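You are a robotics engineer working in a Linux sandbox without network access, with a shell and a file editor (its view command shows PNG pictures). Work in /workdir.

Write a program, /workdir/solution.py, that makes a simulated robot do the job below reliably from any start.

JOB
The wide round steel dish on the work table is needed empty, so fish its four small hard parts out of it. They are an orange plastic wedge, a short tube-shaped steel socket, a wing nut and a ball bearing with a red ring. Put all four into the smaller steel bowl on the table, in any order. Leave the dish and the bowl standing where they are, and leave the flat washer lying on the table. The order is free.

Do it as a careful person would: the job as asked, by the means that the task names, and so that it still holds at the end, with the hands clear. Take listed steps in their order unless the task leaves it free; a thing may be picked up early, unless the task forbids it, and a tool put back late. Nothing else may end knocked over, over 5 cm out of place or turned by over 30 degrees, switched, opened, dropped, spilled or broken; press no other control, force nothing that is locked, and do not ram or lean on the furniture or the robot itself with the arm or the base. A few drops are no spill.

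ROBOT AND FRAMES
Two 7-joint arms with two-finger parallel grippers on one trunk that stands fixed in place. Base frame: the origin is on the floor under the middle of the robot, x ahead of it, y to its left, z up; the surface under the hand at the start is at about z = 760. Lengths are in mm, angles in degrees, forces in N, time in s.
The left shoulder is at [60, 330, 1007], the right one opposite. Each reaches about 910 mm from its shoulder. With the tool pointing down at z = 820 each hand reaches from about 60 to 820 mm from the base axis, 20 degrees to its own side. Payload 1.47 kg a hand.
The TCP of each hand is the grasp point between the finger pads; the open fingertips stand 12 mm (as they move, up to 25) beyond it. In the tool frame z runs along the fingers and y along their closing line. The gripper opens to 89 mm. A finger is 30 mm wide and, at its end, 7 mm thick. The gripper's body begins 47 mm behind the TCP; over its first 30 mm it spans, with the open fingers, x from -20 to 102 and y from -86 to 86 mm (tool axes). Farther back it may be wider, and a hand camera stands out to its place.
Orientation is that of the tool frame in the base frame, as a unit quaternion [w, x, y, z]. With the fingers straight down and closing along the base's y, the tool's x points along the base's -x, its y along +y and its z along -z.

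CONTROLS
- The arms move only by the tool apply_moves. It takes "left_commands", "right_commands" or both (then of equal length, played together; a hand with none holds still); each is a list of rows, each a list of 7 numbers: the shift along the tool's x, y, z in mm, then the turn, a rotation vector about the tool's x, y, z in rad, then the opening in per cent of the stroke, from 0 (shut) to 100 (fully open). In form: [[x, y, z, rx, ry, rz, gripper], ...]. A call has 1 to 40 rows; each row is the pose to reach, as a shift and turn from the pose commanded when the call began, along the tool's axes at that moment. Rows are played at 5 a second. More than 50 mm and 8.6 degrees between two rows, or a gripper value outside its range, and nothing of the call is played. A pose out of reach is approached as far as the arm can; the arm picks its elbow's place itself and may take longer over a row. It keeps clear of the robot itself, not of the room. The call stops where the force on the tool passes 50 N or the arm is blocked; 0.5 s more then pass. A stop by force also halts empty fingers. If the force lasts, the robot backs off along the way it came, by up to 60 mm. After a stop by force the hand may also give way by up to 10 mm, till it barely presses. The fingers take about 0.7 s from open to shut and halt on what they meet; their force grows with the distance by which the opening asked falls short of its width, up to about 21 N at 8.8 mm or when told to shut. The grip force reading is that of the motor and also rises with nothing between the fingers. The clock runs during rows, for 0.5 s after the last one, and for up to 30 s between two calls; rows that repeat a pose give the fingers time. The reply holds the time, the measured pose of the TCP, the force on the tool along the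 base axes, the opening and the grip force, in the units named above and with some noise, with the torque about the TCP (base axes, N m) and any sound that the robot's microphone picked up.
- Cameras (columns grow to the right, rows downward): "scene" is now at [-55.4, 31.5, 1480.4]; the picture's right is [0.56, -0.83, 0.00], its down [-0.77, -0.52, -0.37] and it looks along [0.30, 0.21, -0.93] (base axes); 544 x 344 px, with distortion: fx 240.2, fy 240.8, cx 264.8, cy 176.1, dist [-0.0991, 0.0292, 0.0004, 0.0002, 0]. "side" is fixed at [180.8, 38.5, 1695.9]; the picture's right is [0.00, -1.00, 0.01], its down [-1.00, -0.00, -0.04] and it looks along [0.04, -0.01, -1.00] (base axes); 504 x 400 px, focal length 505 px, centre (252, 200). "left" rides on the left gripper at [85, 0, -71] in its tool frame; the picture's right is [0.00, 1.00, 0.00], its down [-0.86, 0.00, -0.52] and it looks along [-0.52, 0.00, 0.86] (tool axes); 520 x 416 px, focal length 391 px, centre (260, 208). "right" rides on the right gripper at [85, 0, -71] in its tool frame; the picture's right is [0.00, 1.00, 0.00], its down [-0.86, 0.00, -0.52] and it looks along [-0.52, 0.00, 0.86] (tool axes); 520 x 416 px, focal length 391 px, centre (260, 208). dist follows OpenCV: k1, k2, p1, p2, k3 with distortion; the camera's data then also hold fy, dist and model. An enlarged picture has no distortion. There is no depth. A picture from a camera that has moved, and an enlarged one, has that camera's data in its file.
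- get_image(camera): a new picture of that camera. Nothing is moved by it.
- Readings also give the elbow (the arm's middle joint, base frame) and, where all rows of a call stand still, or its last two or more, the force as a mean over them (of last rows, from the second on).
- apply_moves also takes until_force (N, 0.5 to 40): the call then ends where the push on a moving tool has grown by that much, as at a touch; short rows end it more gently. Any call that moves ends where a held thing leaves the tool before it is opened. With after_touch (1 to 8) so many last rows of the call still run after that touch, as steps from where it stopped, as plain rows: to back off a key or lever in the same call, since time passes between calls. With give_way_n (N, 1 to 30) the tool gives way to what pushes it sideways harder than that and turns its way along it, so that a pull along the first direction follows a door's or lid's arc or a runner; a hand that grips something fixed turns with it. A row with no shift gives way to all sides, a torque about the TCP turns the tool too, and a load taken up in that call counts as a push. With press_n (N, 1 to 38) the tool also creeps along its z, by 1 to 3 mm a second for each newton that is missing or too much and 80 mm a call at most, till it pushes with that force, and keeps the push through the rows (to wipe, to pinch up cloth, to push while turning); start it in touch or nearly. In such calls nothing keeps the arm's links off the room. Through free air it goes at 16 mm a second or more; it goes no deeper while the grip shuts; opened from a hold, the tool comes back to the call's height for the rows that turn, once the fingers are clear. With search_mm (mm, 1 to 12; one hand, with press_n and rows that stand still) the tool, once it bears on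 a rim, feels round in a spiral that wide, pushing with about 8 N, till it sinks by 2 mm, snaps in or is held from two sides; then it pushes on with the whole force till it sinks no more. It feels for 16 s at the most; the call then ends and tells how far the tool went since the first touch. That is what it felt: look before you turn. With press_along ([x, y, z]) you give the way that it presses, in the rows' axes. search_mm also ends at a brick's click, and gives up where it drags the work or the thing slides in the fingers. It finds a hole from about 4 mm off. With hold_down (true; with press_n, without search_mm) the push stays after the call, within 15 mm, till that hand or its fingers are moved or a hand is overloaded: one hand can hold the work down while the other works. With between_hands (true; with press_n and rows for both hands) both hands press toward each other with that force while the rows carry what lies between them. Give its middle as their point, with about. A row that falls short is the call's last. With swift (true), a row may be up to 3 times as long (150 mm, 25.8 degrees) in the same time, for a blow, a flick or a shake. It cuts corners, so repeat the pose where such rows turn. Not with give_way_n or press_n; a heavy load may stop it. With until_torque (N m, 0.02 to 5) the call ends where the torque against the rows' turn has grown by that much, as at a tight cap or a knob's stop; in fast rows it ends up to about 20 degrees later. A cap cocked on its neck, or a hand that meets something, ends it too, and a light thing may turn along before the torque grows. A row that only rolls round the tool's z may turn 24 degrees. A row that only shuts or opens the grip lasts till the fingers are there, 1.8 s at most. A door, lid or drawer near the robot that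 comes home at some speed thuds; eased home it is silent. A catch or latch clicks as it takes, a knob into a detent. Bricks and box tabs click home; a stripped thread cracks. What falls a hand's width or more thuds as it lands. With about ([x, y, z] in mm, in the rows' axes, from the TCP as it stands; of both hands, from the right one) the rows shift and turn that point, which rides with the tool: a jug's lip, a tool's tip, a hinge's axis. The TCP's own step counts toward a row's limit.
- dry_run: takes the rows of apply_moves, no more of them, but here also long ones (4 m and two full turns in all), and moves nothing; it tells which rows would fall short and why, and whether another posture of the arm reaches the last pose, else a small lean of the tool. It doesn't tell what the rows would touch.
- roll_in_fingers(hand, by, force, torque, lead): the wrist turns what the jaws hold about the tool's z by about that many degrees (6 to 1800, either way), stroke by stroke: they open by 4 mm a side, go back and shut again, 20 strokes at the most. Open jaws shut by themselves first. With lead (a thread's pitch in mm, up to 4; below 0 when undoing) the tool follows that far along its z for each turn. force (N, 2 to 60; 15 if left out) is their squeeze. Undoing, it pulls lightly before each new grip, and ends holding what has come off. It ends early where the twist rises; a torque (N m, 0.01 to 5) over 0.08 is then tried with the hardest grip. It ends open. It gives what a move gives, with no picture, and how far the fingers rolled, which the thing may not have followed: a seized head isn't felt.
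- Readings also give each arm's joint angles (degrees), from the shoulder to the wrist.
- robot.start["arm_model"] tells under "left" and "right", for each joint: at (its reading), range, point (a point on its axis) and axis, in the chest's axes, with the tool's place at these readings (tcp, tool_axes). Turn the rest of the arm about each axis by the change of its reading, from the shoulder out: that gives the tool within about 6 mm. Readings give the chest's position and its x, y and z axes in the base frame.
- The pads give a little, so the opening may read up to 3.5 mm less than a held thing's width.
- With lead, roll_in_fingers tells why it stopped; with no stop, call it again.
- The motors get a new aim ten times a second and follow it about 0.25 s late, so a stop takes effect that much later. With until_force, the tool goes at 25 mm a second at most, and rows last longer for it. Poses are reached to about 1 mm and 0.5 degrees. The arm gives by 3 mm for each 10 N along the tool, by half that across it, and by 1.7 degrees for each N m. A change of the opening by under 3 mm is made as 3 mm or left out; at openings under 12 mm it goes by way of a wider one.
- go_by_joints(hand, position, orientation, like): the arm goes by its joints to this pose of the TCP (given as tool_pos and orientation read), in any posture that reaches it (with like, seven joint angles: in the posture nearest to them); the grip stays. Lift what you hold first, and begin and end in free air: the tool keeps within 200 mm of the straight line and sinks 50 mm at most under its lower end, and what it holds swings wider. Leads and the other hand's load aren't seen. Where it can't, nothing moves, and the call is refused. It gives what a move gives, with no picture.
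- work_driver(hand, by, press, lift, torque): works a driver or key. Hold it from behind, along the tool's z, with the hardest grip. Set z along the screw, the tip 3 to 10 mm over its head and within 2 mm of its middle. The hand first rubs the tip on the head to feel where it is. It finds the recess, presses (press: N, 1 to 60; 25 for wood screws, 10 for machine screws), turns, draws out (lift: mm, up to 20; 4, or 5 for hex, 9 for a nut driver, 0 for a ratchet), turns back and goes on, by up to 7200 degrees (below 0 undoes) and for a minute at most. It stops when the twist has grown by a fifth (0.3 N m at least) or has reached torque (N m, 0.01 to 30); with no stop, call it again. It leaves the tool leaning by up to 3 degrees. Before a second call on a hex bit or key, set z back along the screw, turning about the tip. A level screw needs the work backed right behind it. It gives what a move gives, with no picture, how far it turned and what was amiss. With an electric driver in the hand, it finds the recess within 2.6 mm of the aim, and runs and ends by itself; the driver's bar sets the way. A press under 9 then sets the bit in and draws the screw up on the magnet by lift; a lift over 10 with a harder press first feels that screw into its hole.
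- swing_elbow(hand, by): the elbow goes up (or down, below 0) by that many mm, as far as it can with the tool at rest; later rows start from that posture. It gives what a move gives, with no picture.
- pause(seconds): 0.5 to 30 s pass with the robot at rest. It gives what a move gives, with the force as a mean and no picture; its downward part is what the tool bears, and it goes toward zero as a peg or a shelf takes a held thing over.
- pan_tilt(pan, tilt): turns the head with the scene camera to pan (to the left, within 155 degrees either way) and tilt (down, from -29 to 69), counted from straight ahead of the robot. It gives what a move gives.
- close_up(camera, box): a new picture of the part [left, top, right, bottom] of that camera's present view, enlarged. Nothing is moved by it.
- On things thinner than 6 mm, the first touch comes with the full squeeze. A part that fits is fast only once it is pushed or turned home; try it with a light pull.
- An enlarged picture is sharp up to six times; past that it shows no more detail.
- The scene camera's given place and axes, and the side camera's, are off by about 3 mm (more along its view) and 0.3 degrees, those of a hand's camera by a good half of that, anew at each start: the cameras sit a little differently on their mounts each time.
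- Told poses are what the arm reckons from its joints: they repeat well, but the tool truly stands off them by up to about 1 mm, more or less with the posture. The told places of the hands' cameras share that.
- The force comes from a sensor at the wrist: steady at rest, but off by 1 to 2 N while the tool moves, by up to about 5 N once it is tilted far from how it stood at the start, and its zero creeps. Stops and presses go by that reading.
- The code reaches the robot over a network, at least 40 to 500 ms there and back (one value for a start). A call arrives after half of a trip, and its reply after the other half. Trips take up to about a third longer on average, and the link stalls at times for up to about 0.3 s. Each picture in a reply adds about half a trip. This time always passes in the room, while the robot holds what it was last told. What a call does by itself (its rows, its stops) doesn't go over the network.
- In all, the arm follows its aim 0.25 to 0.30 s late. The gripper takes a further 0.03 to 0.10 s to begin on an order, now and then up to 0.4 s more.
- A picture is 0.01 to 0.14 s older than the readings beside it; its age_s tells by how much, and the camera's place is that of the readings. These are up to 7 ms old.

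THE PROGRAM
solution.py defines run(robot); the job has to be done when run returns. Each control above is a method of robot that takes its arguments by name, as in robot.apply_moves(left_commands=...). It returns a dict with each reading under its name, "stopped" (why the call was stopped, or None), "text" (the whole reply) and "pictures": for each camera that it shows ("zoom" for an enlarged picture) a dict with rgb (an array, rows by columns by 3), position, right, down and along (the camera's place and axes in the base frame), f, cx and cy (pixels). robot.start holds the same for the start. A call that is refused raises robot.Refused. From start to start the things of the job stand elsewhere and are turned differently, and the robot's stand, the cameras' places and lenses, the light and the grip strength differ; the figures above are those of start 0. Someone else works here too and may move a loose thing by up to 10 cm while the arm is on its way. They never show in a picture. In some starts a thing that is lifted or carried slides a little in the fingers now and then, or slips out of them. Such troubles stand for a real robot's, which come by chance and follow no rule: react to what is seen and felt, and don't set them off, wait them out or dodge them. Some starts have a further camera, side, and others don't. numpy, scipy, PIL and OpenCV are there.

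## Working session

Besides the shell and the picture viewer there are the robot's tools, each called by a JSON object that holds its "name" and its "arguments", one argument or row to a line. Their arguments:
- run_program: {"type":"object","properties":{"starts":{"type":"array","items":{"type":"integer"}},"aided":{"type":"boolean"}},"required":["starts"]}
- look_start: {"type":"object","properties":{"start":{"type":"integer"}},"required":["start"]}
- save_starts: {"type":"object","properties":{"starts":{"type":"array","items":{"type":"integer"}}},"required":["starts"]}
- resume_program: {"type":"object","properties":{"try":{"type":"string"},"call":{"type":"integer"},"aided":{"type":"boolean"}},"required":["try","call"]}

Start 0 reads:
clock: 0.0
left_tool_pos: [453.8, 200.5, 1040.8]
left_orientation: [0.0, 0.0, 1.0, 0.0]
left_ft_force: [0.0, 0.0, 0.0]
left_moment: [0.0, 0.0, 0.0]
left_finger_gap: 88.8
left_grip_force: 0.0
left_joint angles: [71.4, -19.0, -46.0, 117.6, -14.0, 76.3, -149.6]
left_elbow: [76.2, 400.1, 1296.0]
right_tool_pos: [359.9, -154.6, 1099.8]
right_orientation: [0.001, 0.0, 1.0, 0.0]
right_ft_force: [0.0, 0.0, 0.0]
right_moment: [0.0, 0.0, 0.0]
right_finger_gap: 88.8
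right_grip_force: 0.2
right_joint angles: [64.7, -28.5, -25.4, 118.9, -11.9, 87.2, -137.4]
right_elbow: [38.1, -428.1, 1286.9]
chest position: [-0.1, -0.0, 1007.2]
chest axes: [[1.0, 0.0, 0.0], [0.0, 1.0, 0.0], [0.0, 0.0, 1.0]]
head pan, tilt: [34.0, 68.5]
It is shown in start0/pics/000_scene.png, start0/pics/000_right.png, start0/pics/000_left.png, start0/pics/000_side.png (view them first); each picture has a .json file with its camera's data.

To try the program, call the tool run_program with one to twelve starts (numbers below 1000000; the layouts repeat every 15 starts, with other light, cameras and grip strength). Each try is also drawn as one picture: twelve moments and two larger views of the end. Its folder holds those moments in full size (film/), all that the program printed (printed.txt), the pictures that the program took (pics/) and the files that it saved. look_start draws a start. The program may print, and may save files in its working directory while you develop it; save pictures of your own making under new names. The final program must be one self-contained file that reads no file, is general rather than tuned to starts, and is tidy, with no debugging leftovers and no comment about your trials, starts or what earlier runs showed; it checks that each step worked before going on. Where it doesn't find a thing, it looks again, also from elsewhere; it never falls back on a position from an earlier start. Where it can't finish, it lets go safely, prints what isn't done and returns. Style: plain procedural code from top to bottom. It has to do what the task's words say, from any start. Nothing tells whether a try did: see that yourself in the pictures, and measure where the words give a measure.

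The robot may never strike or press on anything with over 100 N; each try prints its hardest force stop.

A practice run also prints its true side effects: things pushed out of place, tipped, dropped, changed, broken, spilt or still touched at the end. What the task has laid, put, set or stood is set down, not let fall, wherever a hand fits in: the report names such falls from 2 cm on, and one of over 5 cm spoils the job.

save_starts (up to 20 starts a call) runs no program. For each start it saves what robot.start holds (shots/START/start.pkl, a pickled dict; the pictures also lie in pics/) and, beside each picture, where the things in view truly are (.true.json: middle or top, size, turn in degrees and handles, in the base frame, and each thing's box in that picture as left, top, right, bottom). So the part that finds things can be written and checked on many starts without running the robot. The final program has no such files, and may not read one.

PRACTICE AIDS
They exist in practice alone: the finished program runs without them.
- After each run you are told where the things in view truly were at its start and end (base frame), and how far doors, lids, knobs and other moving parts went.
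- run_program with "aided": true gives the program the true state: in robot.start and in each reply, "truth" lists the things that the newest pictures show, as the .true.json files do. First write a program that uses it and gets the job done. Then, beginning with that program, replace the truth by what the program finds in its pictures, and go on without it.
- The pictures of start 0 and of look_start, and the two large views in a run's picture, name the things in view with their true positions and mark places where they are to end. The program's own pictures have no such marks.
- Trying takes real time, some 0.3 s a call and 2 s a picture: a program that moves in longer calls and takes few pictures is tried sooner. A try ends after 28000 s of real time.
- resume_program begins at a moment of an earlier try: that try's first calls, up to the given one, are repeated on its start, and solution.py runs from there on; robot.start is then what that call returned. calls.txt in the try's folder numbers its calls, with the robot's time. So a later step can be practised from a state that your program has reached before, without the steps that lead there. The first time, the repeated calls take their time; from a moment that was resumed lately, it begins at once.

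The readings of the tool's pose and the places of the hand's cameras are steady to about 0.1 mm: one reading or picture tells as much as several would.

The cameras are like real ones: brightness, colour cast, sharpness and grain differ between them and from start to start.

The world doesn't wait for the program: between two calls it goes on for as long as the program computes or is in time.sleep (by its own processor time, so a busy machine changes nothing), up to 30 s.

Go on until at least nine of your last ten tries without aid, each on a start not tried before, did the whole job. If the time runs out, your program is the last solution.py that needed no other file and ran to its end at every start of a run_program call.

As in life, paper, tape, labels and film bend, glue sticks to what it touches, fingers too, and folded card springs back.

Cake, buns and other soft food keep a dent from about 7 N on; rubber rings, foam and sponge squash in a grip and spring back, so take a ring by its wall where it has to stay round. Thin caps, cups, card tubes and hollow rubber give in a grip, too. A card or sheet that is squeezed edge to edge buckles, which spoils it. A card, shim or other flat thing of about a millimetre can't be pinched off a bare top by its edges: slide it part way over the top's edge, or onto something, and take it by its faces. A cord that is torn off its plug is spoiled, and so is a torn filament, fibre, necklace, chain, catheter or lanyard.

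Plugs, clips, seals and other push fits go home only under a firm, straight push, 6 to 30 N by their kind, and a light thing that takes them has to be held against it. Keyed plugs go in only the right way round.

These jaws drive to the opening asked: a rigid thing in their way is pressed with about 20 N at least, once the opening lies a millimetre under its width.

```bash
cd /workdir; ls -laR . | head -50; cat start0/pics/*.json; nproc; python3 -c "import cv2, scipy, numpy; print(cv2.__version__, scipy.__version__, numpy.__version__)"; pip list 2>/dev/null
```

```text
.:
total 16
drwxr-xr-x  4 agent agent 4096 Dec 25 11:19 .
drwxr-xr-x 22 root  root  4096 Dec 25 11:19 ..
drwxr-xr-x  2 agent agent 4096 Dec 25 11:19 pics
drwxr-xr-x  3 agent agent 4096 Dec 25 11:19 start0

./pics:
total 8
drwxr-xr-x 2 agent agent 4096 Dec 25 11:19 .
drwxr-xr-x 4 agent agent 4096 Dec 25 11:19 ..

./start0:
total 12
drwxr-xr-x 3 agent agent 4096 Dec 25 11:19 .
drwxr-xr-x 4 agent agent 4096 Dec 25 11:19 ..
drwxr-xr-x 2 agent agent 4096 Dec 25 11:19 pics

./start0/pics:
total 1208
drwxr-xr-x 2 agent agent   4096 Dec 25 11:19 .
drwxr-xr-x 3 agent agent   4096 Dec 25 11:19 ..
-rw-r--r-- 1 agent agent    193 Jan  1  1970 000_left.json
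-rw-r--r-- 1 agent agent 293127 Jan  1  1970 000_left.png
-rw-r--r-- 1 agent agent    191 Jan  1  1970 000_right.json
-rw-r--r-- 1 agent agent 321071 Jan  1  1970 000_right.png
-rw-r--r-- 1 agent agent    273 Jan  1  1970 000_scene.json
-rw-r--r-- 1 agent agent 323857 Jan  1  1970 000_scene.png
-rw-r--r-- 1 agent agent    196 Jan  1  1970 000_side.json
-rw-r--r-- 1 agent agent 265552 Jan  1  1970 000_side.png
{"position": [367.8, 199.6, 1110.6], "right": [0.0004, 1.0, 0.0024], "down": [0.8554, -0.0015, 0.5178], "along": [0.5178, 0.0019, -0.8554], "f": 390.7, "cx": 260.0, "cy": 208.0, "age_s": 0.052}{"position": [275.5, -154.2, 1171.0], "right": [0.0013, 1.0, 0.0018], "down": [0.855, -0.002, 0.5187], "along": [0.5187, 0.0009, -0.855], "f": 390.7, "cx": 260.0, "cy": 208.0, "age_s": 0.024}{"position": [-55.4, 31.5, 1480.4], "right": [0.5595, -0.8288, 0.0], "down": [-0.7709, -0.5205, -0.3672], "along": [0.3043, 0.2054, -0.9302], "f": 240.2, "cx": 264.8, "cy": 176.1, "fy": 240.8, "dist": [-0.0991, 0.0292, 0.0004, 0.0002, 0], "model": "radial", "age_s": 0.036}{"position": [180.8, 38.5, 1695.9], "right": [0.0, -0.9999, 0.0107], "down": [-0.9992, -0.0004, -0.0411], "along": [0.0411, -0.0107, -0.9991], "f": 504.7, "cx": 252.0, "cy": 200.0, "age_s": 0.061}2
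4.12.0 1.16.1 2.3.5
```

View /workdir/start0/pics/000_scene.png

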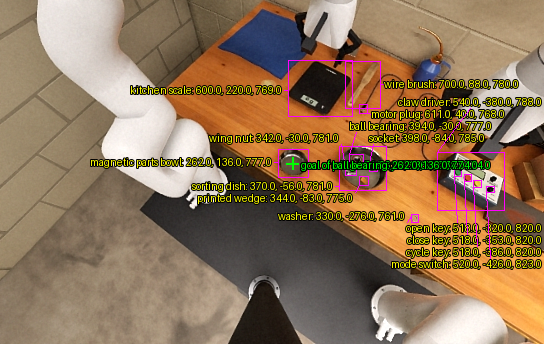

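View /workdir/start0/pics/000_right.png

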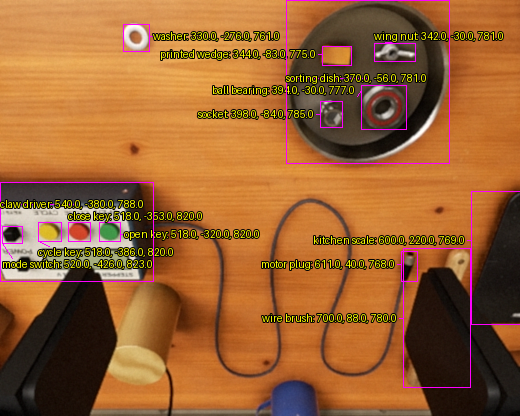

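View /workdir/start0/pics/000_left.png

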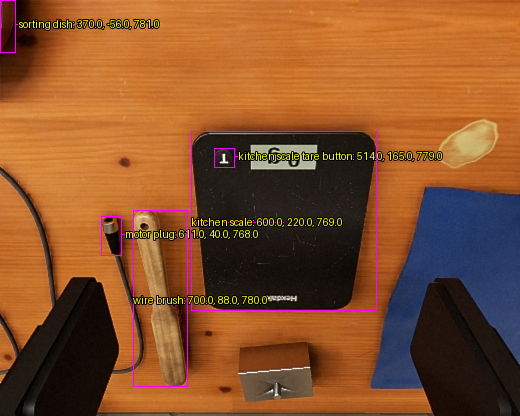

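View /workdir/start0/pics/000_side.png

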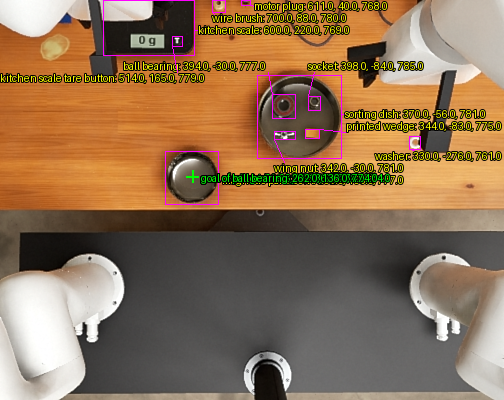

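{"name": "save_starts", "arguments": {
  "starts": [0,1,2,3,4,5,6,7,8,9,10,11,12,13,14,15,16,17,18,19]
}}

```text
shots/0: start.pkl, pics/000_scene.true.json, pics/000_right.true.json, pics/000_left.true.json, pics/000_side.true.json
shots/1: start.pkl, pics/000_scene.true.json, pics/000_right.true.json, pics/000_left.true.json, pics/000_side.true.json
shots/2: start.pkl, pics/000_scene.true.json, pics/000_right.true.json, pics/000_left.true.json, pics/000_side.true.json
shots/3: start.pkl, pics/000_scene.true.json, pics/000_right.true.json, pics/000_left.true.json, pics/000_side.true.json
shots/4: start.pkl, pics/000_scene.true.json, pics/000_right.true.json, pics/000_left.true.json, pics/000_side.true.json
shots/5: start.pkl, pics/000_scene.true.json, pics/000_right.true.json, pics/000_left.true.json, pics/000_side.true.json
shots/6: start.pkl, pics/000_scene.true.json, pics/000_right.true.json, pics/000_left.true.json, pics/000_side.true.json
shots/7: start.pkl, pics/000_scene.true.json, pics/000_right.true.json, pics/000_left.true.json, pics/000_side.true.json
shots/8: start.pkl, pics/000_scene.true.json, pics/000_right.true.json, pics/000_left.true.json, pics/000_side.true.json
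shots/9: start.pkl, pics/000_scene.true.json, pics/000_right.true.json, pics/000_left.true.json, pics/000_side.true.json
shots/10: start.pkl, pics/000_scene.true.json, pics/000_right.true.json, pics/000_left.true.json, pics/000_side.true.json
shots/11: start.pkl, pics/000_scene.true.json, pics/000_right.true.json, pics/000_left.true.json, pics/000_side.true.json
shots/12: start.pkl, pics/000_scene.true.json, pics/000_right.true.json, pics/000_left.true.json, pics/000_side.true.json
shots/13: start.pkl, pics/000_scene.true.json, pics/000_right.true.json, pics/000_left.true.json, pics/000_side.true.json
shots/14: start.pkl, pics/000_scene.true.json, pics/000_right.true.json, pics/000_left.true.json, pics/000_side.true.json
shots/15: start.pkl, pics/000_scene.true.json, pics/000_right.true.json, pics/000_left.true.json, pics/000_side.true.json
shots/16: start.pkl, pics/000_scene.true.json, pics/000_right.true.json, pics/000_left.true.json, pics/000_side.true.json
shots/17: start.pkl, pics/000_scene.true.json, pics/000_right.true.json, pics/000_left.true.json, pics/000_side.true.json
shots/18: start.pkl, pics/000_scene.true.json, pics/000_right.true.json, pics/000_left.true.json, pics/000_side.true.json
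shots/19: start.pkl, pics/000_scene.true.json, pics/000_right.true.json, pics/000_left.true.json, pics/000_side.true.json
```

```bash
cd /workdir; ls -R shots/0 shots/1; cat shots/0/pics/000_scene.true.json; echo; python3 -c "
import pickle
s=pickle.load(open('shots/0/start.pkl','rb'))
for k,v in s.items():
    if k=='pictures':
        for c,p in v.items(): print(c,{a:(b if a!='rgb' else b.shape) for a,b in p.items()})
    else: print(repr(k),v)
"
```

```text
shots/0:
pics
start.pkl

shots/0/pics:
000_left.json
000_left.png
000_left.true.json
000_right.json
000_right.png
000_right.true.json
000_scene.json
000_scene.png
000_scene.true.json
000_side.json
000_side.png
000_side.true.json

shots/1:
pics
start.pkl

shots/1/pics:
000_left.json
000_left.png
000_left.true.json
000_right.json
000_right.png
000_right.true.json
000_scene.json
000_scene.png
000_scene.true.json
000_side.json
000_side.png
000_side.true.json
{"time_s": 0.0, "things": [{"name": "printed wedge", "centre": [344.0, -83.0, 775.0], "size": [26.0, 16.0, 9.0], "yaw": -90.0, "tilt": 0, "foot_top_z": [771.0, 780.0], "box": [359, 176, 368, 185]}, {"name": "magnetic parts bowl", "centre": [262.0, 136.0, 777.0], "size": [94.0, 92.0, 35.0], "yaw": 170.0, "tilt": 0, "foot_top_z": [760.0, 795.0], "box": [278, 149, 308, 177]}, {"name": "socket", "centre": [398.0, -84.0, 785.0], "size": [19.0, 18.0, 28.0], "yaw": -90.0, "tilt": 0, "foot_top_z": [771.0, 799.0], "box": [369, 163, 377, 171]}, {"name": "wing nut", "centre": [342.0, -30.0, 781.0], "size": [38.0, 12.0, 19.0], "yaw": -90.0, "tilt": 0, "foot_top_z": [771.0, 790.0], "box": [345, 167, 356, 175]}, {"name": "ball bearing", "centre": [394.0, -30.0, 777.0], "size": [42.0, 42.0, 12.0], "yaw": -90.0, "tilt": 0, "foot_top_z": [771.0, 783.0], "box": [349, 154, 363, 166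]}, {"name": "kitchen scale tare button", "centre": [514.0, 165.0, 779.0], "handles": [[514.0, 165.0, 781.0]], "moves": "slides", "axis": [0.0, 0.0, -1.0], "now": -0.0, "shut_open": [0.0, 2.0]}, {"name": "kitchen scale", "centre": [600.0, 220.0, 769.0], "size": [170.0, 220.0, 18.0], "yaw": -90.0, "tilt": 0, "foot_top_z": [760.0, 778.0], "box": [288, 60, 352, 116]}, {"name": "sorting dish", "centre": [370.0, -56.0, 781.0], "size": [150.0, 146.0, 43.0], "yaw": -90.0, "tilt": 0, "foot_top_z": [760.0, 803.0], "box": [339, 146, 386, 190]}, {"name": "motor plug", "centre": [611.0, 40.0, 768.0], "size": [15.0, 15.0, 42.0], "yaw": -90.0, "tilt": 90, "foot_top_z": [760.0, 775.0], "box": [359, 104, 367, 113]}, {"name": "washer", "centre": [330.0, -276.0, 761.0], "size": [24.0, 24.0, 3.0], "yaw": -90.0, "tilt": 0, "foot_top_z": [760.0, 763.0], "box": [411, 214, 418, 222]}, {"name": "open key", "centre": [518.0, -320.0, 820.0], "moves": "slides", "axis": [0.0, 0.0, -1.0], "now": -0.0, "shut_open": [0.0, 3.0], "box": [454, 169, 461, 176]}, {"name": "close key", "centre": [518.0, -353.0, 820.0], "moves": "slides", "axis": [0.0, 0.0, -1.0], "now": -0.0, "shut_open": [0.0, 3.0], "box": [464, 174, 471, 181]}, {"name": "wire brush", "centre": [700.0, 88.0, 780.0], "size": [266.0, 30.0, 40.0], "yaw": 0.0, "tilt": 0, "foot_top_z": [760.0, 800.0], "handles": [[624.0, 88.0, 793.0]], "box": [345, 61, 380, 108]}, {"name": "cycle key", "centre": [518.0, -386.0, 820.0], "moves": "slides", "axis": [0.0, 0.0, -1.0], "now": -0.0, "shut_open": [0.0, 3.0], "box": [473, 180, 481, 187]}, {"name": "mode switch", "centre": [520.0, -426.0, 823.0], "handles": [[520.0, -426.0, 825.0]], "moves": "slides", "axis": [0.0, -1.0, 0.0], "now": 0.0, "shut_open": [0.0, 16.0], "box": [486, 186, 494, 192]}, {"name": "claw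 driver", "centre": [540.0, -380.0, 788.0], "size": [170.0, 110.0, 56.0], "yaw": -90.0, "tilt": 0, "foot_top_z": [760.0, 816.0], "box": [437, 152, 504, 210]}]}
'stopped' None
'text' clock: 0.0
left_tool_pos: [453.8, 200.5, 1040.8]
left_orientation: [0.0, 0.0, 1.0, 0.0]
left_ft_force: [0.0, 0.0, 0.0]
left_moment: [0.0, 0.0, 0.0]
left_finger_gap: 88.8
left_grip_force: 0.0
left_joint angles: [71.4, -19.0, -46.0, 117.6, -14.0, 76.3, -149.6]
left_elbow: [76.2, 400.1, 1296.0]
right_tool_pos: [359.9, -154.6, 1099.8]
right_orientation: [0.001, 0.0, 1.0, 0.0]
right_ft_force: [0.0, 0.0, 0.0]
right_moment: [0.0, 0.0, 0.0]
right_finger_gap: 88.8
right_grip_force: 0.2
right_joint angles: [64.7, -28.5, -25.4, 118.9, -11.9, 87.2, -137.4]
right_elbow: [38.1, -428.1, 1286.9]
chest position: [-0.1, -0.0, 1007.2]
chest axes: [[1.0, 0.0, 0.0], [0.0, 1.0, 0.0], [0.0, 0.0, 1.0]]
head pan, tilt: [34.0, 68.5]
'clock' 0.0
'left_tool_pos' [453.8, 200.5, 1040.8]
'left_orientation' [0.0, 0.0, 1.0, 0.0]
'left_ft_force' [0.0, 0.0, 0.0]
'left_moment' [0.0, 0.0, 0.0]
'left_finger_gap' 88.8
'left_grip_force' 0.0
'left_joint angles' [71.4, -19.0, -46.0, 117.6, -14.0, 76.3, -149.6]
'left_elbow' [76.2, 400.1, 1296.0]
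'right_tool_pos' [359.9, -154.6, 1099.8]
'right_orientation' [0.001, 0.0, 1.0, 0.0]
'right_ft_force' [0.0, 0.0, 0.0]
'right_moment' [0.0, 0.0, 0.0]
'right_finger_gap' 88.8
'right_grip_force' 0.2
'right_joint angles' [64.7, -28.5, -25.4, 118.9, -11.9, 87.2, -137.4]
'right_elbow' [38.1, -428.1, 1286.9]
'chest position' [-0.1, -0.0, 1007.2]
'chest axes' [[1.0, 0.0, 0.0], [0.0, 1.0, 0.0], [0.0, 0.0, 1.0]]
'head pan, tilt' [34.0, 68.5]
scene {'position': array([ -55.4,   31.5, 1480.4]), 'right': array([ 0.5595, -0.8288,  0.    ]), 'down': array([-0.7709, -0.5205, -0.3672]), 'along': array([ 0.3043,  0.2054, -0.9302]), 'f': 240.2, 'cx': 264.8, 'cy': 176.1, 'fy': 240.8, 'dist': array([-0.0991,  0.0292,  0.0004,  0.0002,  0.    ]), 'model': 'radial', 'age_s': 0.036, 'rgb': (344, 544, 3)}
right {'position': array([ 275.5, -154.2, 1171. ]), 'right': array([0.0013, 1.    , 0.0018]), 'down': array([ 0.855 , -0.002 ,  0.5187]), 'along': array([ 0.5187,  0.0009, -0.855 ]), 'f': 390.7, 'cx': 260.0, 'cy': 208.0, 'age_s': 0.024, 'rgb': (416, 520, 3)}
left {'position': array([ 367.8,  199.6, 1110.6]), 'right': array([4.0e-04, 1.0e+00, 2.4e-03]), 'down': array([ 0.8554, -0.0015,  0.5178]), 'along': array([ 0.5178,  0.0019, -0.8554]), 'f': 390.7, 'cx': 260.0, 'cy': 208.0, 'age_s': 0.052, 'rgb': (416, 520, 3)}
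side {'position': array([ 180.8,   38.5, 1695.9]), 'right': array([ 0.    , -0.9999,  0.0107]), 'down': array([-9.992e-01, -4.000e-04, -4.110e-02]), 'along': array([ 0.0411, -0.0107, -0.9991]), 'f': 504.7, 'cx': 252.0, 'cy': 200.0, 'age_s': 0.061, 'rgb': (400, 504, 3)}
'arm_model' {'left': {'at': [71.38, -19.03, -46.01, 117.6, -13.97, 76.29, -149.64], 'range': [[-175.0, 175.0], [-116.0, 118.0], [-175.0, 175.0], [-3.0, 181.0], [-175.0, 175.0], [-95.0, 178.0], [-175.0, 175.0]], 'point': [[60.0, 330.0, 0.0], [60.0, 330.0, 0.0], [29.5, 420.5, 277.0], [76.3, 399.9, 288.9], [388.2, 238.8, 280.6], [388.2, 238.8, 280.6], [453.8, 200.4, 183.6]], 'axis': [[0.0, 0.0, -1.0], [0.9477, 0.3192, 0.0], [0.1041, -0.309, -0.9454], [0.4411, 0.8663, -0.2346], [-0.8382, 0.4911, 0.2373], [0.5055, 0.8628, 0.0], [0.0002, -0.0002, 1.0]], 'slides': [False, False, False, False, False, False, False], 'tcp': [453.8, 200.5, 33.8], 'tool_axes': [[-1.0, 0.0002, 0.0002], [0.0002, 1.0, 0.0002], [-0.0002, 0.0002, -1.0]]}, 'right': {'at': [64.67, -28.48, -25.42, 118.9, -11.87, 87.24, -137.37], 'range': [[-175.0, 175.0], [-116.0, 118.0], [-175.0, 175.0], [-3.0, 181.0], [-175.0, 175.0], [-95.0, 178.0], [-175.0, 175.0]], 'point': [[60.0, -330.0, 0.0], [60.0, -330.0, 0.0], [0.2, -456.3, 257.5], [38.4, -428.3, 280.2], [303.8, -206.0, 339.6], [303.8, -206.0, 339.6], [359.8, -154.7, 242.6]], 'axis': [[0.0, 0.0, 1.0], [-0.9039, 0.4278, 0.0], [-0.204, -0.431, 0.879], [-0.655, 0.7274, 0.2047], [0.7356, 0.6758, -0.0477], [-0.6766, 0.7364, -0.0008], [0.0009, -0.0003, -1.0]], 'slides': [False, False, False, False, False, False, False], 'tcp': [359.9, -154.7, 92.8], 'tool_axes': [[-1.0, 0.0009, -0.0009], [0.0009, 1.0, -0.0003], [0.0009, -0.0003, -1.0]]}}
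```

```bash
cd /workdir; cat > summ.py <<'E'
import pickle, json, glob, numpy as np
for n in range(20):
    s=pickle.load(open(f'shots/{n}/start.pkl','rb'))
    T={}
    for f in glob.glob(f'shots/{n}/pics/*.true.json'):
        for t in json.load(open(f))['things']: T[t['name']]=t
    print('==',n,list(s['pictures']), s['left_tool_pos'],s['left_orientation'],s['right_tool_pos'],s['right_orientation'],s['head pan, tilt'],s['chest position'])
    for k,t in sorted(T.items()):
        if 'size' in t: print('   ',k,t['centre'],t['size'],t['yaw'],t['tilt'],t['foot_top_z'])
E
python3 summ.py
```

```text
== 0 ['scene', 'right', 'left', 'side'] [453.8, 200.5, 1040.8] [0.0, 0.0, 1.0, 0.0] [359.9, -154.6, 1099.8] [0.001, 0.0, 1.0, 0.0] [34.0, 68.5] [-0.1, -0.0, 1007.2]
    ball bearing [394.0, -30.0, 777.0] [42.0, 42.0, 12.0] -90.0 0 [771.0, 783.0]
    claw driver [540.0, -380.0, 788.0] [170.0, 110.0, 56.0] -90.0 0 [760.0, 816.0]
    kitchen scale [600.0, 220.0, 769.0] [170.0, 220.0, 18.0] -90.0 0 [760.0, 778.0]
    magnetic parts bowl [262.0, 136.0, 777.0] [94.0, 92.0, 35.0] 170.0 0 [760.0, 795.0]
    motor plug [611.0, 40.0, 768.0] [15.0, 15.0, 42.0] -90.0 90 [760.0, 775.0]
    printed wedge [344.0, -83.0, 775.0] [26.0, 16.0, 9.0] -90.0 0 [771.0, 780.0]
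    socket [398.0, -84.0, 785.0] [19.0, 18.0, 28.0] -90.0 0 [771.0, 799.0]
    sorting dish [370.0, -56.0, 781.0] [150.0, 146.0, 43.0] -90.0 0 [760.0, 803.0]
    washer [330.0, -276.0, 761.0] [24.0, 24.0, 3.0] -90.0 0 [760.0, 763.0]
    wing nut [342.0, -30.0, 781.0] [38.0, 12.0, 19.0] -90.0 0 [771.0, 790.0]
    wire brush [700.0, 88.0, 780.0] [266.0, 30.0, 40.0] 0.0 0 [760.0, 800.0]
== 1 ['scene', 'right', 'left', 'side'] [458.8, 60.1, 1010.2] [0.0, 0.0, 1.0, 0.0] [417.0, -320.9, 1074.9] [0.0, 0.0, 1.0, 0.0] [0.5, 60.8] [-0.1, -0.0, 1006.9]
    ball bearing [394.0, -145.0, 777.0] [42.0, 42.0, 12.0] -90.0 0 [771.0, 783.0]
    claw driver [540.0, -330.0, 788.0] [170.0, 110.0, 56.0] -90.0 0 [760.0, 816.0]
    kitchen scale [600.0, 270.0, 769.0] [170.0, 220.0, 18.0] -90.0 0 [760.0, 778.0]
    magnetic parts bowl [336.0, 229.0, 777.0] [94.0, 92.0, 35.0] 35.0 0 [760.0, 795.0]
    motor plug [611.0, 90.0, 768.0] [15.0, 15.0, 42.0] -90.0 90 [760.0, 775.0]
    printed wedge [344.0, -198.0, 775.0] [26.0, 16.0, 9.0] -90.0 0 [771.0, 780.0]
    socket [398.0, -199.0, 785.0] [19.0, 18.0, 28.0] -90.0 0 [771.0, 799.0]
    sorting dish [370.0, -171.0, 781.0] [150.0, 146.0, 43.0] -90.0 0 [760.0, 803.0]
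    washer [330.0, -391.0, 761.0] [24.0, 24.0, 3.0] -90.0 0 [760.0, 763.0]
    wing nut [342.0, -145.0, 781.0] [38.0, 12.0, 19.0] -90.0 0 [771.0, 790.0]
== 2 ['scene', 'right', 'left', 'side'] [459.0, -60.5, 1013.1] [0.0, 0.0, 1.0, 0.0] [420.2, -483.8, 1087.8] [0.0, 0.0, 1.0, 0.0] [-20.0, 57.9] [-0.1, 0.1, 1007.0]
    ball bearing [394.0, -228.0, 777.0] [42.0, 42.0, 12.0] -90.0 0 [771.0, 783.0]
    claw driver [540.0, -330.0, 788.0] [170.0, 110.0, 56.0] -90.0 0 [760.0, 816.0]
    magnetic parts bowl [310.0, 129.0, 777.0] [94.0, 92.0, 35.0] -139.0 0 [760.0, 795.0]
    motor plug [611.0, 90.0, 768.0] [15.0, 15.0, 42.0] -90.0 90 [760.0, 775.0]
    printed wedge [344.0, -281.0, 775.0] [26.0, 16.0, 9.0] -90.0 0 [771.0, 780.0]
    socket [398.0, -282.0, 785.0] [19.0, 18.0, 28.0] -90.0 0 [771.0, 799.0]
    sorting dish [370.0, -254.0, 781.0] [150.0, 146.0, 43.0] -90.0 0 [760.0, 803.0]
    steel base plate [523.0, -522.0, 766.0] [200.0, 130.0, 12.0] -90.0 0 [760.0, 772.0]
    wing nut [342.0, -228.0, 781.0] [38.0, 12.0, 19.0] -90.0 0 [771.0, 790.0]
    wooden test cylinder [680.0, -255.0, 815.0] [72.0, 72.0, 110.0] -90.0 0 [760.0, 870.0]
== 3 ['scene', 'right', 'left', 'side'] [381.0, 89.5, 1106.7] [0.0, 0.0, 1.0, 0.0] [358.4, -157.6, 1111.4] [0.0, 0.0, 1.0, 0.001] [23.4, 63.2] [-0.0, 0.1, 1006.9]
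    ball bearing [444.0, -46.0, 777.0] [42.0, 42.0, 12.0] -90.0 0 [771.0, 783.0]
    kitchen scale [650.0, 220.0, 769.0] [170.0, 220.0, 18.0] -90.0 0 [760.0, 778.0]
    magnetic parts bowl [407.0, 141.0, 777.0] [94.0, 92.0, 35.0] 7.0 0 [760.0, 795.0]
    motor plug [661.0, 40.0, 768.0] [15.0, 15.0, 42.0] -90.0 90 [760.0, 775.0]
    printed wedge [394.0, -99.0, 775.0] [26.0, 16.0, 9.0] -90.0 0 [771.0, 780.0]
    socket [448.0, -100.0, 785.0] [19.0, 18.0, 28.0] -90.0 0 [771.0, 799.0]
    sorting dish [420.0, -72.0, 781.0] [150.0, 146.0, 43.0] -90.0 0 [760.0, 803.0]
    washer [380.0, -292.0, 761.0] [24.0, 24.0, 3.0] -90.0 0 [760.0, 763.0]
    wing nut [392.0, -46.0, 781.0] [38.0, 12.0, 19.0] -90.0 0 [771.0, 790.0]
== 4 ['scene', 'right', 'left', 'side'] [369.6, 129.7, 1078.9] [0.0, 0.0, 1.0, 0.0] [397.8, -237.5, 1056.0] [0.001, 0.002, 1.0, 0.001] [-11.3, 55.7] [-0.2, 0.0, 1007.1]
    ball bearing [432.0, -54.0, 777.0] [42.0, 42.0, 12.0] -90.0 0 [771.0, 783.0]
    claw driver [540.0, -330.0, 788.0] [170.0, 110.0, 56.0] -90.0 0 [760.0, 816.0]
    magnetic parts bowl [407.0, 96.0, 777.0] [94.0, 92.0, 35.0] -89.0 0 [760.0, 795.0]
    printed wedge [382.0, -107.0, 775.0] [26.0, 16.0, 9.0] -90.0 0 [771.0, 780.0]
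    socket [436.0, -108.0, 785.0] [19.0, 18.0, 28.0] -90.0 0 [771.0, 799.0]
    sorting dish [408.0, -80.0, 781.0] [150.0, 146.0, 43.0] -90.0 0 [760.0, 803.0]
    washer [368.0, -300.0, 761.0] [24.0, 24.0, 3.0] -90.0 0 [760.0, 763.0]
    wing nut [380.0, -54.0, 781.0] [38.0, 12.0, 19.0] -90.0 0 [771.0, 790.0]
    wooden test cylinder [680.0, -255.0, 815.0] [72.0, 72.0, 110.0] -90.0 0 [760.0, 870.0]
== 5 ['scene', 'right', 'left', 'side'] [503.1, 13.7, 1069.7] [0.0, 0.0, 1.0, 0.0] [475.4, -367.6, 1072.0] [0.0, 0.0, 1.0, 0.0] [6.7, 59.4] [0.1, -0.0, 1007.0]
    ball bearing [444.0, -189.0, 777.0] [42.0, 42.0, 12.0] -90.0 0 [771.0, 783.0]
    claw driver [590.0, -380.0, 788.0] [170.0, 110.0, 56.0] -90.0 0 [760.0, 816.0]
    magnetic parts bowl [382.0, 197.0, 777.0] [94.0, 92.0, 35.0] 4.0 0 [760.0, 795.0]
    motor plug [661.0, 40.0, 768.0] [15.0, 15.0, 42.0] -90.0 90 [760.0, 775.0]
    printed wedge [394.0, -242.0, 775.0] [26.0, 16.0, 9.0] -90.0 0 [771.0, 780.0]
    socket [448.0, -243.0, 785.0] [19.0, 18.0, 28.0] -90.0 0 [771.0, 799.0]
    sorting dish [420.0, -215.0, 781.0] [150.0, 146.0, 43.0] -90.0 0 [760.0, 803.0]
    washer [380.0, -435.0, 761.0] [24.0, 24.0, 3.0] -90.0 0 [760.0, 763.0]
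    wing nut [392.0, -189.0, 781.0] [38.0, 12.0, 19.0] -90.0 0 [771.0, 790.0]
    wooden test cylinder [730.0, -305.0, 815.0] [72.0, 72.0, 110.0] -90.0 0 [760.0, 870.0]
== 6 ['scene', 'right', 'left', 'side'] [460.2, -49.8, 1020.1] [0.0, 0.0, 1.0, 0.0] [451.4, -454.7, 1018.9] [0.0, 0.001, 1.0, 0.0] [-2.7, 50.4] [-0.2, -0.0, 1006.9]
    ball bearing [444.0, -214.0, 777.0] [42.0, 42.0, 12.0] -90.0 0 [771.0, 783.0]
    claw driver [590.0, -330.0, 788.0] [170.0, 110.0, 56.0] -90.0 0 [760.0, 816.0]
    magnetic parts bowl [369.0, 59.0, 777.0] [94.0, 92.0, 35.0] -89.0 0 [760.0, 795.0]
    motor plug [661.0, 90.0, 768.0] [15.0, 15.0, 42.0] -90.0 90 [760.0, 775.0]
    printed wedge [394.0, -267.0, 775.0] [26.0, 16.0, 9.0] -90.0 0 [771.0, 780.0]
    socket [448.0, -268.0, 785.0] [19.0, 18.0, 28.0] -90.0 0 [771.0, 799.0]
    sorting dish [420.0, -240.0, 781.0] [150.0, 146.0, 43.0] -90.0 0 [760.0, 803.0]
    steel base plate [573.0, -522.0, 766.0] [200.0, 130.0, 12.0] -90.0 0 [760.0, 772.0]
    washer [380.0, -460.0, 761.0] [24.0, 24.0, 3.0] -90.0 0 [760.0, 763.0]
    wing nut [392.0, -214.0, 781.0] [38.0, 12.0, 19.0] -90.0 0 [771.0, 790.0]
== 7 ['scene', 'right', 'left', 'side'] [461.4, -32.9, 985.3] [0.001, -0.001, 1.0, 0.0] [364.4, -485.0, 1115.2] [-0.001, 0.001, 1.0, 0.0] [-37.9, 59.7] [0.1, -0.1, 1007.0]
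    ball bearing [444.0, -229.0, 777.0] [42.0, 42.0, 12.0] -90.0 0 [771.0, 783.0]
    claw driver [590.0, -330.0, 788.0] [170.0, 110.0, 56.0] -90.0 0 [760.0, 816.0]
    magnetic parts bowl [322.0, -41.0, 777.0] [94.0, 92.0, 35.0] -129.0 0 [760.0, 795.0]
    motor plug [661.0, 90.0, 768.0] [15.0, 15.0, 42.0] -90.0 90 [760.0, 775.0]
    printed wedge [394.0, -282.0, 775.0] [26.0, 16.0, 9.0] -90.0 0 [771.0, 780.0]
    socket [448.0, -283.0, 785.0] [19.0, 18.0, 28.0] -90.0 0 [771.0, 799.0]
    sorting dish [420.0, -255.0, 781.0] [150.0, 146.0, 43.0] -90.0 0 [760.0, 803.0]
    washer [380.0, -475.0, 761.0] [24.0, 24.0, 3.0] -90.0 0 [760.0, 763.0]
    wing nut [392.0, -229.0, 781.0] [38.0, 12.0, 19.0] -90.0 0 [771.0, 790.0]
    wooden test cylinder [730.0, -255.0, 815.0] [72.0, 72.0, 110.0] -90.0 0 [760.0, 870.0]
== 8 ['scene', 'right', 'left', 'side'] [462.4, 19.6, 1056.5] [0.001, 0.0, 1.0, 0.0] [409.3, -480.7, 1070.6] [0.0, 0.0, 1.0, -0.001] [9.3, 52.8] [-0.1, 0.1, 1007.0]
    ball bearing [394.0, -221.0, 777.0] [42.0, 42.0, 12.0] -90.0 0 [771.0, 783.0]
    claw driver [540.0, -330.0, 788.0] [170.0, 110.0, 56.0] -90.0 0 [760.0, 816.0]
    magnetic parts bowl [446.0, 86.0, 777.0] [94.0, 92.0, 35.0] -105.0 0 [760.0, 795.0]
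    motor plug [611.0, 90.0, 768.0] [15.0, 15.0, 42.0] -90.0 90 [760.0, 775.0]
    plain carton [732.0, -648.0, 1020.0] [170.0, 110.0, 92.0] -62.0 5 [967.0, 1073.0]
    printed wedge [344.0, -274.0, 775.0] [26.0, 16.0, 9.0] -90.0 0 [771.0, 780.0]
    socket [398.0, -275.0, 785.0] [19.0, 18.0, 28.0] -90.0 0 [771.0, 799.0]
    steel base plate [523.0, -522.0, 766.0] [200.0, 130.0, 12.0] -90.0 0 [760.0, 772.0]
    washer [330.0, -467.0, 761.0] [24.0, 24.0, 3.0] -90.0 0 [760.0, 763.0]
    wing nut [342.0, -221.0, 781.0] [38.0, 12.0, 19.0] -90.0 0 [771.0, 790.0]
== 9 ['scene', 'right', 'left', 'side'] [390.1, -35.4, 1081.2] [0.0, 0.0, 1.0, 0.0] [347.8, -453.9, 1114.5] [0.0, 0.0, 1.0, 0.0] [-25.2, 63.5] [-0.1, -0.1, 1006.9]
    ball bearing [394.0, -224.0, 777.0] [42.0, 42.0, 12.0] -90.0 0 [771.0, 783.0]
    claw driver [540.0, -330.0, 788.0] [170.0, 110.0, 56.0] -90.0 0 [760.0, 816.0]
    magnetic parts bowl [447.0, 17.0, 777.0] [94.0, 92.0, 35.0] 71.0 0 [760.0, 795.0]
    motor plug [611.0, 90.0, 768.0] [15.0, 15.0, 42.0] -90.0 90 [760.0, 775.0]
    printed wedge [344.0, -277.0, 775.0] [26.0, 16.0, 9.0] -90.0 0 [771.0, 780.0]
    socket [398.0, -278.0, 785.0] [19.0, 18.0, 28.0] -90.0 0 [771.0, 799.0]
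    sorting dish [370.0, -250.0, 781.0] [150.0, 146.0, 43.0] -90.0 0 [760.0, 803.0]
    steel base plate [523.0, -522.0, 766.0] [200.0, 130.0, 12.0] -90.0 0 [760.0, 772.0]
    washer [330.0, -470.0, 761.0] [24.0, 24.0, 3.0] -90.0 0 [760.0, 763.0]
    wing nut [342.0, -224.0, 781.0] [38.0, 12.0, 19.0] -90.0 0 [771.0, 790.0]
== 10 ['scene', 'right', 'left', 'side'] [451.8, 458.7, 1056.1] [0.0, 0.0, 1.0, 0.0] [462.6, 19.2, 1055.0] [0.001, 0.001, 1.0, 0.0] [6.7, 55.5] [0.0, 0.0, 1007.2]
    ball bearing [394.0, 125.0, 777.0] [42.0, 42.0, 12.0] -90.0 0 [771.0, 783.0]
    kitchen scale [600.0, 270.0, 769.0] [170.0, 220.0, 18.0] -90.0 0 [760.0, 778.0]
    magnetic parts bowl [361.0, 290.0, 777.0] [94.0, 92.0, 35.0] -105.0 0 [760.0, 795.0]
    motor plug [611.0, 90.0, 768.0] [15.0, 15.0, 42.0] -90.0 90 [760.0, 775.0]
    printed wedge [344.0, 72.0, 775.0] [26.0, 16.0, 9.0] -90.0 0 [771.0, 780.0]
    socket [398.0, 71.0, 785.0] [19.0, 18.0, 28.0] -90.0 0 [771.0, 799.0]
    sorting dish [370.0, 99.0, 781.0] [150.0, 146.0, 43.0] -90.0 0 [760.0, 803.0]
    washer [330.0, -121.0, 761.0] [24.0, 24.0, 3.0] -90.0 0 [760.0, 763.0]
    wing nut [342.0, 125.0, 781.0] [38.0, 12.0, 19.0] -90.0 0 [771.0, 790.0]
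    wire brush [700.0, 138.0, 780.0] [266.0, 30.0, 40.0] 0.0 0 [760.0, 800.0]
    wooden test cylinder [680.0, -255.0, 815.0] [72.0, 72.0, 110.0] -90.0 0 [760.0, 870.0]
== 11 ['scene', 'right', 'left', 'side'] [461.4, -35.6, 985.7] [0.0, 0.0, 1.0, 0.0] [397.5, -407.3, 1103.3] [-0.001, 0.002, 1.0, -0.002] [10.6, 53.8] [-0.1, 0.0, 1007.0]
    ball bearing [394.0, -221.0, 777.0] [42.0, 42.0, 12.0] -90.0 0 [771.0, 783.0]
    claw driver [540.0, -330.0, 788.0] [170.0, 110.0, 56.0] -90.0 0 [760.0, 816.0]
    magnetic parts bowl [315.0, 111.0, 777.0] [94.0, 92.0, 35.0] 42.0 0 [760.0, 795.0]
    motor plug [611.0, 90.0, 768.0] [15.0, 15.0, 42.0] -90.0 90 [760.0, 775.0]
    printed wedge [344.0, -274.0, 775.0] [26.0, 16.0, 9.0] -90.0 0 [771.0, 780.0]
    socket [398.0, -275.0, 785.0] [19.0, 18.0, 28.0] -90.0 0 [771.0, 799.0]
    sorting dish [370.0, -247.0, 781.0] [150.0, 146.0, 43.0] -90.0 0 [760.0, 803.0]
    wing nut [342.0, -221.0, 781.0] [38.0, 12.0, 19.0] -90.0 0 [771.0, 790.0]
    wooden test cylinder [680.0, -255.0, 815.0] [72.0, 72.0, 110.0] -90.0 0 [760.0, 870.0]
== 12 ['scene', 'right', 'left', 'side'] [408.1, 218.0, 1068.6] [0.0, 0.001, 1.0, 0.0] [362.1, -150.3, 1100.3] [0.0, 0.001, 1.0, -0.001] [23.9, 60.5] [0.1, -0.1, 1007.1]
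    ball bearing [444.0, -8.0, 777.0] [42.0, 42.0, 12.0] -90.0 0 [771.0, 783.0]
    claw driver [590.0, -330.0, 788.0] [170.0, 110.0, 56.0] -90.0 0 [760.0, 816.0]
    kitchen scale [650.0, 270.0, 769.0] [170.0, 220.0, 18.0] -90.0 0 [760.0, 778.0]
    magnetic parts bowl [332.0, 284.0, 777.0] [94.0, 92.0, 35.0] -85.0 0 [760.0, 795.0]
    motor plug [661.0, 90.0, 768.0] [15.0, 15.0, 42.0] -90.0 90 [760.0, 775.0]
    printed wedge [394.0, -61.0, 775.0] [26.0, 16.0, 9.0] -90.0 0 [771.0, 780.0]
    socket [448.0, -62.0, 785.0] [19.0, 18.0, 28.0] -90.0 0 [771.0, 799.0]
    sorting dish [420.0, -34.0, 781.0] [150.0, 146.0, 43.0] -90.0 0 [760.0, 803.0]
    washer [380.0, -254.0, 761.0] [24.0, 24.0, 3.0] -90.0 0 [760.0, 763.0]
    wing nut [392.0, -8.0, 781.0] [38.0, 12.0, 19.0] -90.0 0 [771.0, 790.0]
== 13 ['scene', 'right', 'left', 'side'] [446.1, 123.0, 1045.9] [0.0, 0.0, 1.0, -0.001] [408.6, -217.7, 1054.4] [0.001, 0.0, 1.0, 0.0] [14.9, 68.8] [0.2, -0.1, 1007.0]
    ball bearing [444.0, -66.0, 777.0] [42.0, 42.0, 12.0] -90.0 0 [771.0, 783.0]
    claw driver [590.0, -180.0, 788.0] [170.0, 110.0, 56.0] -90.0 0 [760.0, 816.0]
    magnetic parts bowl [322.0, 137.0, 777.0] [94.0, 92.0, 35.0] 160.0 0 [760.0, 795.0]
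    motor plug [661.0, 240.0, 768.0] [15.0, 15.0, 42.0] -90.0 90 [760.0, 775.0]
    printed wedge [394.0, -119.0, 775.0] [26.0, 16.0, 9.0] -90.0 0 [771.0, 780.0]
    socket [448.0, -120.0, 785.0] [19.0, 18.0, 28.0] -90.0 0 [771.0, 799.0]
    sorting dish [420.0, -92.0, 781.0] [150.0, 146.0, 43.0] -90.0 0 [760.0, 803.0]
    steel base plate [573.0, -372.0, 766.0] [200.0, 130.0, 12.0] -90.0 0 [760.0, 772.0]
    washer [380.0, -312.0, 761.0] [24.0, 24.0, 3.0] -90.0 0 [760.0, 763.0]
    wing nut [392.0, -66.0, 781.0] [38.0, 12.0, 19.0] -90.0 0 [771.0, 790.0]
== 14 ['scene', 'right', 'left', 'side'] [378.7, 101.0, 1111.6] [0.0, 0.0, 1.0, 0.0] [446.3, -271.8, 1013.8] [0.0, 0.0, 1.0, 0.0] [27.1, 68.8] [0.0, -0.1, 1007.0]
    ball bearing [350.0, -54.0, 777.0] [42.0, 42.0, 12.0] -90.0 0 [771.0, 783.0]
    claw driver [540.0, -330.0, 788.0] [170.0, 110.0, 56.0] -90.0 0 [760.0, 816.0]
    magnetic parts bowl [291.0, 144.0, 777.0] [94.0, 92.0, 35.0] -51.0 0 [760.0, 795.0]
    printed wedge [300.0, -107.0, 775.0] [26.0, 16.0, 9.0] -90.0 0 [771.0, 780.0]
    socket [354.0, -108.0, 785.0] [19.0, 18.0, 28.0] -90.0 0 [771.0, 799.0]
    sorting dish [326.0, -80.0, 781.0] [150.0, 146.0, 43.0] -90.0 0 [760.0, 803.0]
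    steel base plate [523.0, -522.0, 766.0] [200.0, 130.0, 12.0] -90.0 0 [760.0, 772.0]
    washer [286.0, -300.0, 761.0] [24.0, 24.0, 3.0] -90.0 0 [760.0, 763.0]
    wing nut [298.0, -54.0, 781.0] [38.0, 12.0, 19.0] -90.0 0 [771.0, 790.0]
    wooden test cylinder [680.0, -255.0, 815.0] [72.0, 72.0, 110.0] -90.0 0 [760.0, 870.0]
== 15 ['scene', 'right', 'left', 'side'] [375.6, 110.5, 1100.3] [0.0, 0.0, 1.0, 0.0] [405.7, -223.0, 1063.0] [0.0, 0.001, 1.0, 0.0] [-15.6, 56.3] [-0.0, 0.0, 1007.1]
    ball bearing [394.0, -30.0, 777.0] [42.0, 42.0, 12.0] -90.0 0 [771.0, 783.0]
    claw driver [540.0, -380.0, 788.0] [170.0, 110.0, 56.0] -90.0 0 [760.0, 816.0]
    magnetic parts bowl [262.0, 136.0, 777.0] [94.0, 92.0, 35.0] 170.0 0 [760.0, 795.0]
    printed wedge [344.0, -83.0, 775.0] [26.0, 16.0, 9.0] -90.0 0 [771.0, 780.0]
    socket [398.0, -84.0, 785.0] [19.0, 18.0, 28.0] -90.0 0 [771.0, 799.0]
    sorting dish [370.0, -56.0, 781.0] [150.0, 146.0, 43.0] -90.0 0 [760.0, 803.0]
    washer [330.0, -276.0, 761.0] [24.0, 24.0, 3.0] -90.0 0 [760.0, 763.0]
    wing nut [342.0, -30.0, 781.0] [38.0, 12.0, 19.0] -90.0 0 [771.0, 790.0]
    wooden test cylinder [680.0, -305.0, 815.0] [72.0, 72.0, 110.0] -90.0 0 [760.0, 870.0]
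== 16 ['scene', 'right', 'left', 'side'] [388.8, 48.8, 1076.6] [0.0, 0.0, 1.0, 0.001] [384.0, -257.6, 1087.4] [0.001, 0.0, 1.0, 0.0] [19.0, 67.8] [0.0, -0.1, 1006.9]
    ball bearing [394.0, -145.0, 777.0] [42.0, 42.0, 12.0] -90.0 0 [771.0, 783.0]
    claw driver [540.0, -330.0, 788.0] [170.0, 110.0, 56.0] -90.0 0 [760.0, 816.0]
    magnetic parts bowl [336.0, 229.0, 777.0] [94.0, 92.0, 35.0] 35.0 0 [760.0, 795.0]
    motor plug [611.0, 90.0, 768.0] [15.0, 15.0, 42.0] -90.0 90 [760.0, 775.0]
    printed wedge [344.0, -198.0, 775.0] [26.0, 16.0, 9.0] -90.0 0 [771.0, 780.0]
    socket [398.0, -199.0, 785.0] [19.0, 18.0, 28.0] -90.0 0 [771.0, 799.0]
    sorting dish [370.0, -171.0, 781.0] [150.0, 146.0, 43.0] -90.0 0 [760.0, 803.0]
    washer [330.0, -391.0, 761.0] [24.0, 24.0, 3.0] -90.0 0 [760.0, 763.0]
    wing nut [342.0, -145.0, 781.0] [38.0, 12.0, 19.0] -90.0 0 [771.0, 790.0]
    wooden test cylinder [680.0, -255.0, 815.0] [72.0, 72.0, 110.0] -90.0 0 [760.0, 870.0]
== 17 ['scene', 'right', 'left', 'side'] [462.8, 2.2, 1078.5] [0.0, 0.0, 1.0, 0.0] [435.8, -469.9, 1038.7] [0.0, 0.0, 1.0, -0.001] [-20.6, 68.8] [-0.1, -0.0, 1007.2]
    ball bearing [394.0, -228.0, 777.0] [42.0, 42.0, 12.0] -90.0 0 [771.0, 783.0]
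    claw driver [540.0, -330.0, 788.0] [170.0, 110.0, 56.0] -90.0 0 [760.0, 816.0]
    magnetic parts bowl [310.0, 129.0, 777.0] [94.0, 92.0, 35.0] -139.0 0 [760.0, 795.0]
    motor plug [611.0, 90.0, 768.0] [15.0, 15.0, 42.0] -90.0 90 [760.0, 775.0]
    printed wedge [344.0, -281.0, 775.0] [26.0, 16.0, 9.0] -90.0 0 [771.0, 780.0]
    socket [398.0, -282.0, 785.0] [19.0, 18.0, 28.0] -90.0 0 [771.0, 799.0]
    sorting dish [370.0, -254.0, 781.0] [150.0, 146.0, 43.0] -90.0 0 [760.0, 803.0]
    steel base plate [523.0, -522.0, 766.0] [200.0, 130.0, 12.0] -90.0 0 [760.0, 772.0]
    supply carton [736.0, -638.0, 894.0] [300.0, 135.0, 158.0] -62.0 5 [802.0, 985.0]
    wing nut [342.0, -228.0, 781.0] [38.0, 12.0, 19.0] -90.0 0 [771.0, 790.0]
== 18 ['scene', 'right', 'left', 'side'] [359.4, 155.8, 1095.5] [0.001, 0.0, 1.0, 0.0] [407.8, -219.3, 1078.8] [0.001, 0.0, 1.0, -0.001] [14.0, 59.8] [0.2, -0.0, 1006.9]
    ball bearing [444.0, -46.0, 777.0] [42.0, 42.0, 12.0] -90.0 0 [771.0, 783.0]
    claw driver [590.0, -380.0, 788.0] [170.0, 110.0, 56.0] -90.0 0 [760.0, 816.0]
    kitchen scale [650.0, 220.0, 769.0] [170.0, 220.0, 18.0] -90.0 0 [760.0, 778.0]
    magnetic parts bowl [407.0, 141.0, 777.0] [94.0, 92.0, 35.0] 7.0 0 [760.0, 795.0]
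    printed wedge [394.0, -99.0, 775.0] [26.0, 16.0, 9.0] -90.0 0 [771.0, 780.0]
    socket [448.0, -100.0, 785.0] [19.0, 18.0, 28.0] -90.0 0 [771.0, 799.0]
    sorting dish [420.0, -72.0, 781.0] [150.0, 146.0, 43.0] -90.0 0 [760.0, 803.0]
    washer [380.0, -292.0, 761.0] [24.0, 24.0, 3.0] -90.0 0 [760.0, 763.0]
    wing nut [392.0, -46.0, 781.0] [38.0, 12.0, 19.0] -90.0 0 [771.0, 790.0]
    wooden test cylinder [730.0, -305.0, 815.0] [72.0, 72.0, 110.0] -90.0 0 [760.0, 870.0]
== 19 ['scene', 'right', 'left', 'side'] [371.9, 122.1, 1088.8] [0.0, 0.001, 1.0, -0.002] [435.0, -256.8, 1054.1] [0.0, 0.0, 1.0, 0.0] [-13.7, 65.9] [0.0, 0.0, 1007.0]
    ball bearing [432.0, -54.0, 777.0] [42.0, 42.0, 12.0] -90.0 0 [771.0, 783.0]
    claw driver [540.0, -330.0, 788.0] [170.0, 110.0, 56.0] -90.0 0 [760.0, 816.0]
    magnetic parts bowl [407.0, 96.0, 777.0] [94.0, 92.0, 35.0] -89.0 0 [760.0, 795.0]
    printed wedge [382.0, -107.0, 775.0] [26.0, 16.0, 9.0] -90.0 0 [771.0, 780.0]
    socket [436.0, -108.0, 785.0] [19.0, 18.0, 28.0] -90.0 0 [771.0, 799.0]
    sorting dish [408.0, -80.0, 781.0] [150.0, 146.0, 43.0] -90.0 0 [760.0, 803.0]
    washer [368.0, -300.0, 761.0] [24.0, 24.0, 3.0] -90.0 0 [760.0, 763.0]
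    wing nut [380.0, -54.0, 781.0] [38.0, 12.0, 19.0] -90.0 0 [771.0, 790.0]
    wooden test cylinder [680.0, -255.0, 815.0] [72.0, 72.0, 110.0] -90.0 0 [760.0, 870.0]
```

```bash
cd /workdir; mkdir -p view; cat > mont.py <<'E'
import pickle, numpy as np, cv2
for cam in ['scene']:
  for part,rng in enumerate([range(0,9),range(9,18)]):
    ims=[]
    for n in rng:
        s=pickle.load(open(f'shots/{n}/start.pkl','rb'))
        im=s['pictures'][cam]['rgb'].copy(); print(im.shape, s['pictures'][cam]['f'])
        im=cv2.resize(im,(544,344))
        cv2.putText(im,str(n),(5,25),0,0.8,(0,255,0),2)
        ims.append(im)
    M=np.vstack([np.hstack(ims[i:i+3]) for i in range(0,9,3)])
    cv2.imwrite(f'view/m_{cam}{part}.png',M[...,::-1])
E
python3 mont.py
```

```text
(344, 544, 3) 240.2
(344, 544, 3) 258.4
(344, 544, 3) 250.2
(344, 544, 3) 286.3
(344, 544, 3) 256.0
(344, 544, 3) 229.6
(344, 544, 3) 276.2
(344, 544, 3) 268.6
(344, 544, 3) 273.7
(344, 544, 3) 266.0
(344, 544, 3) 270.1
(344, 544, 3) 290.1
(344, 544, 3) 304.8
(344, 544, 3) 255.2
(344, 544, 3) 290.4
(344, 544, 3) 229.9
(344, 544, 3) 243.9
(344, 544, 3) 268.6
```

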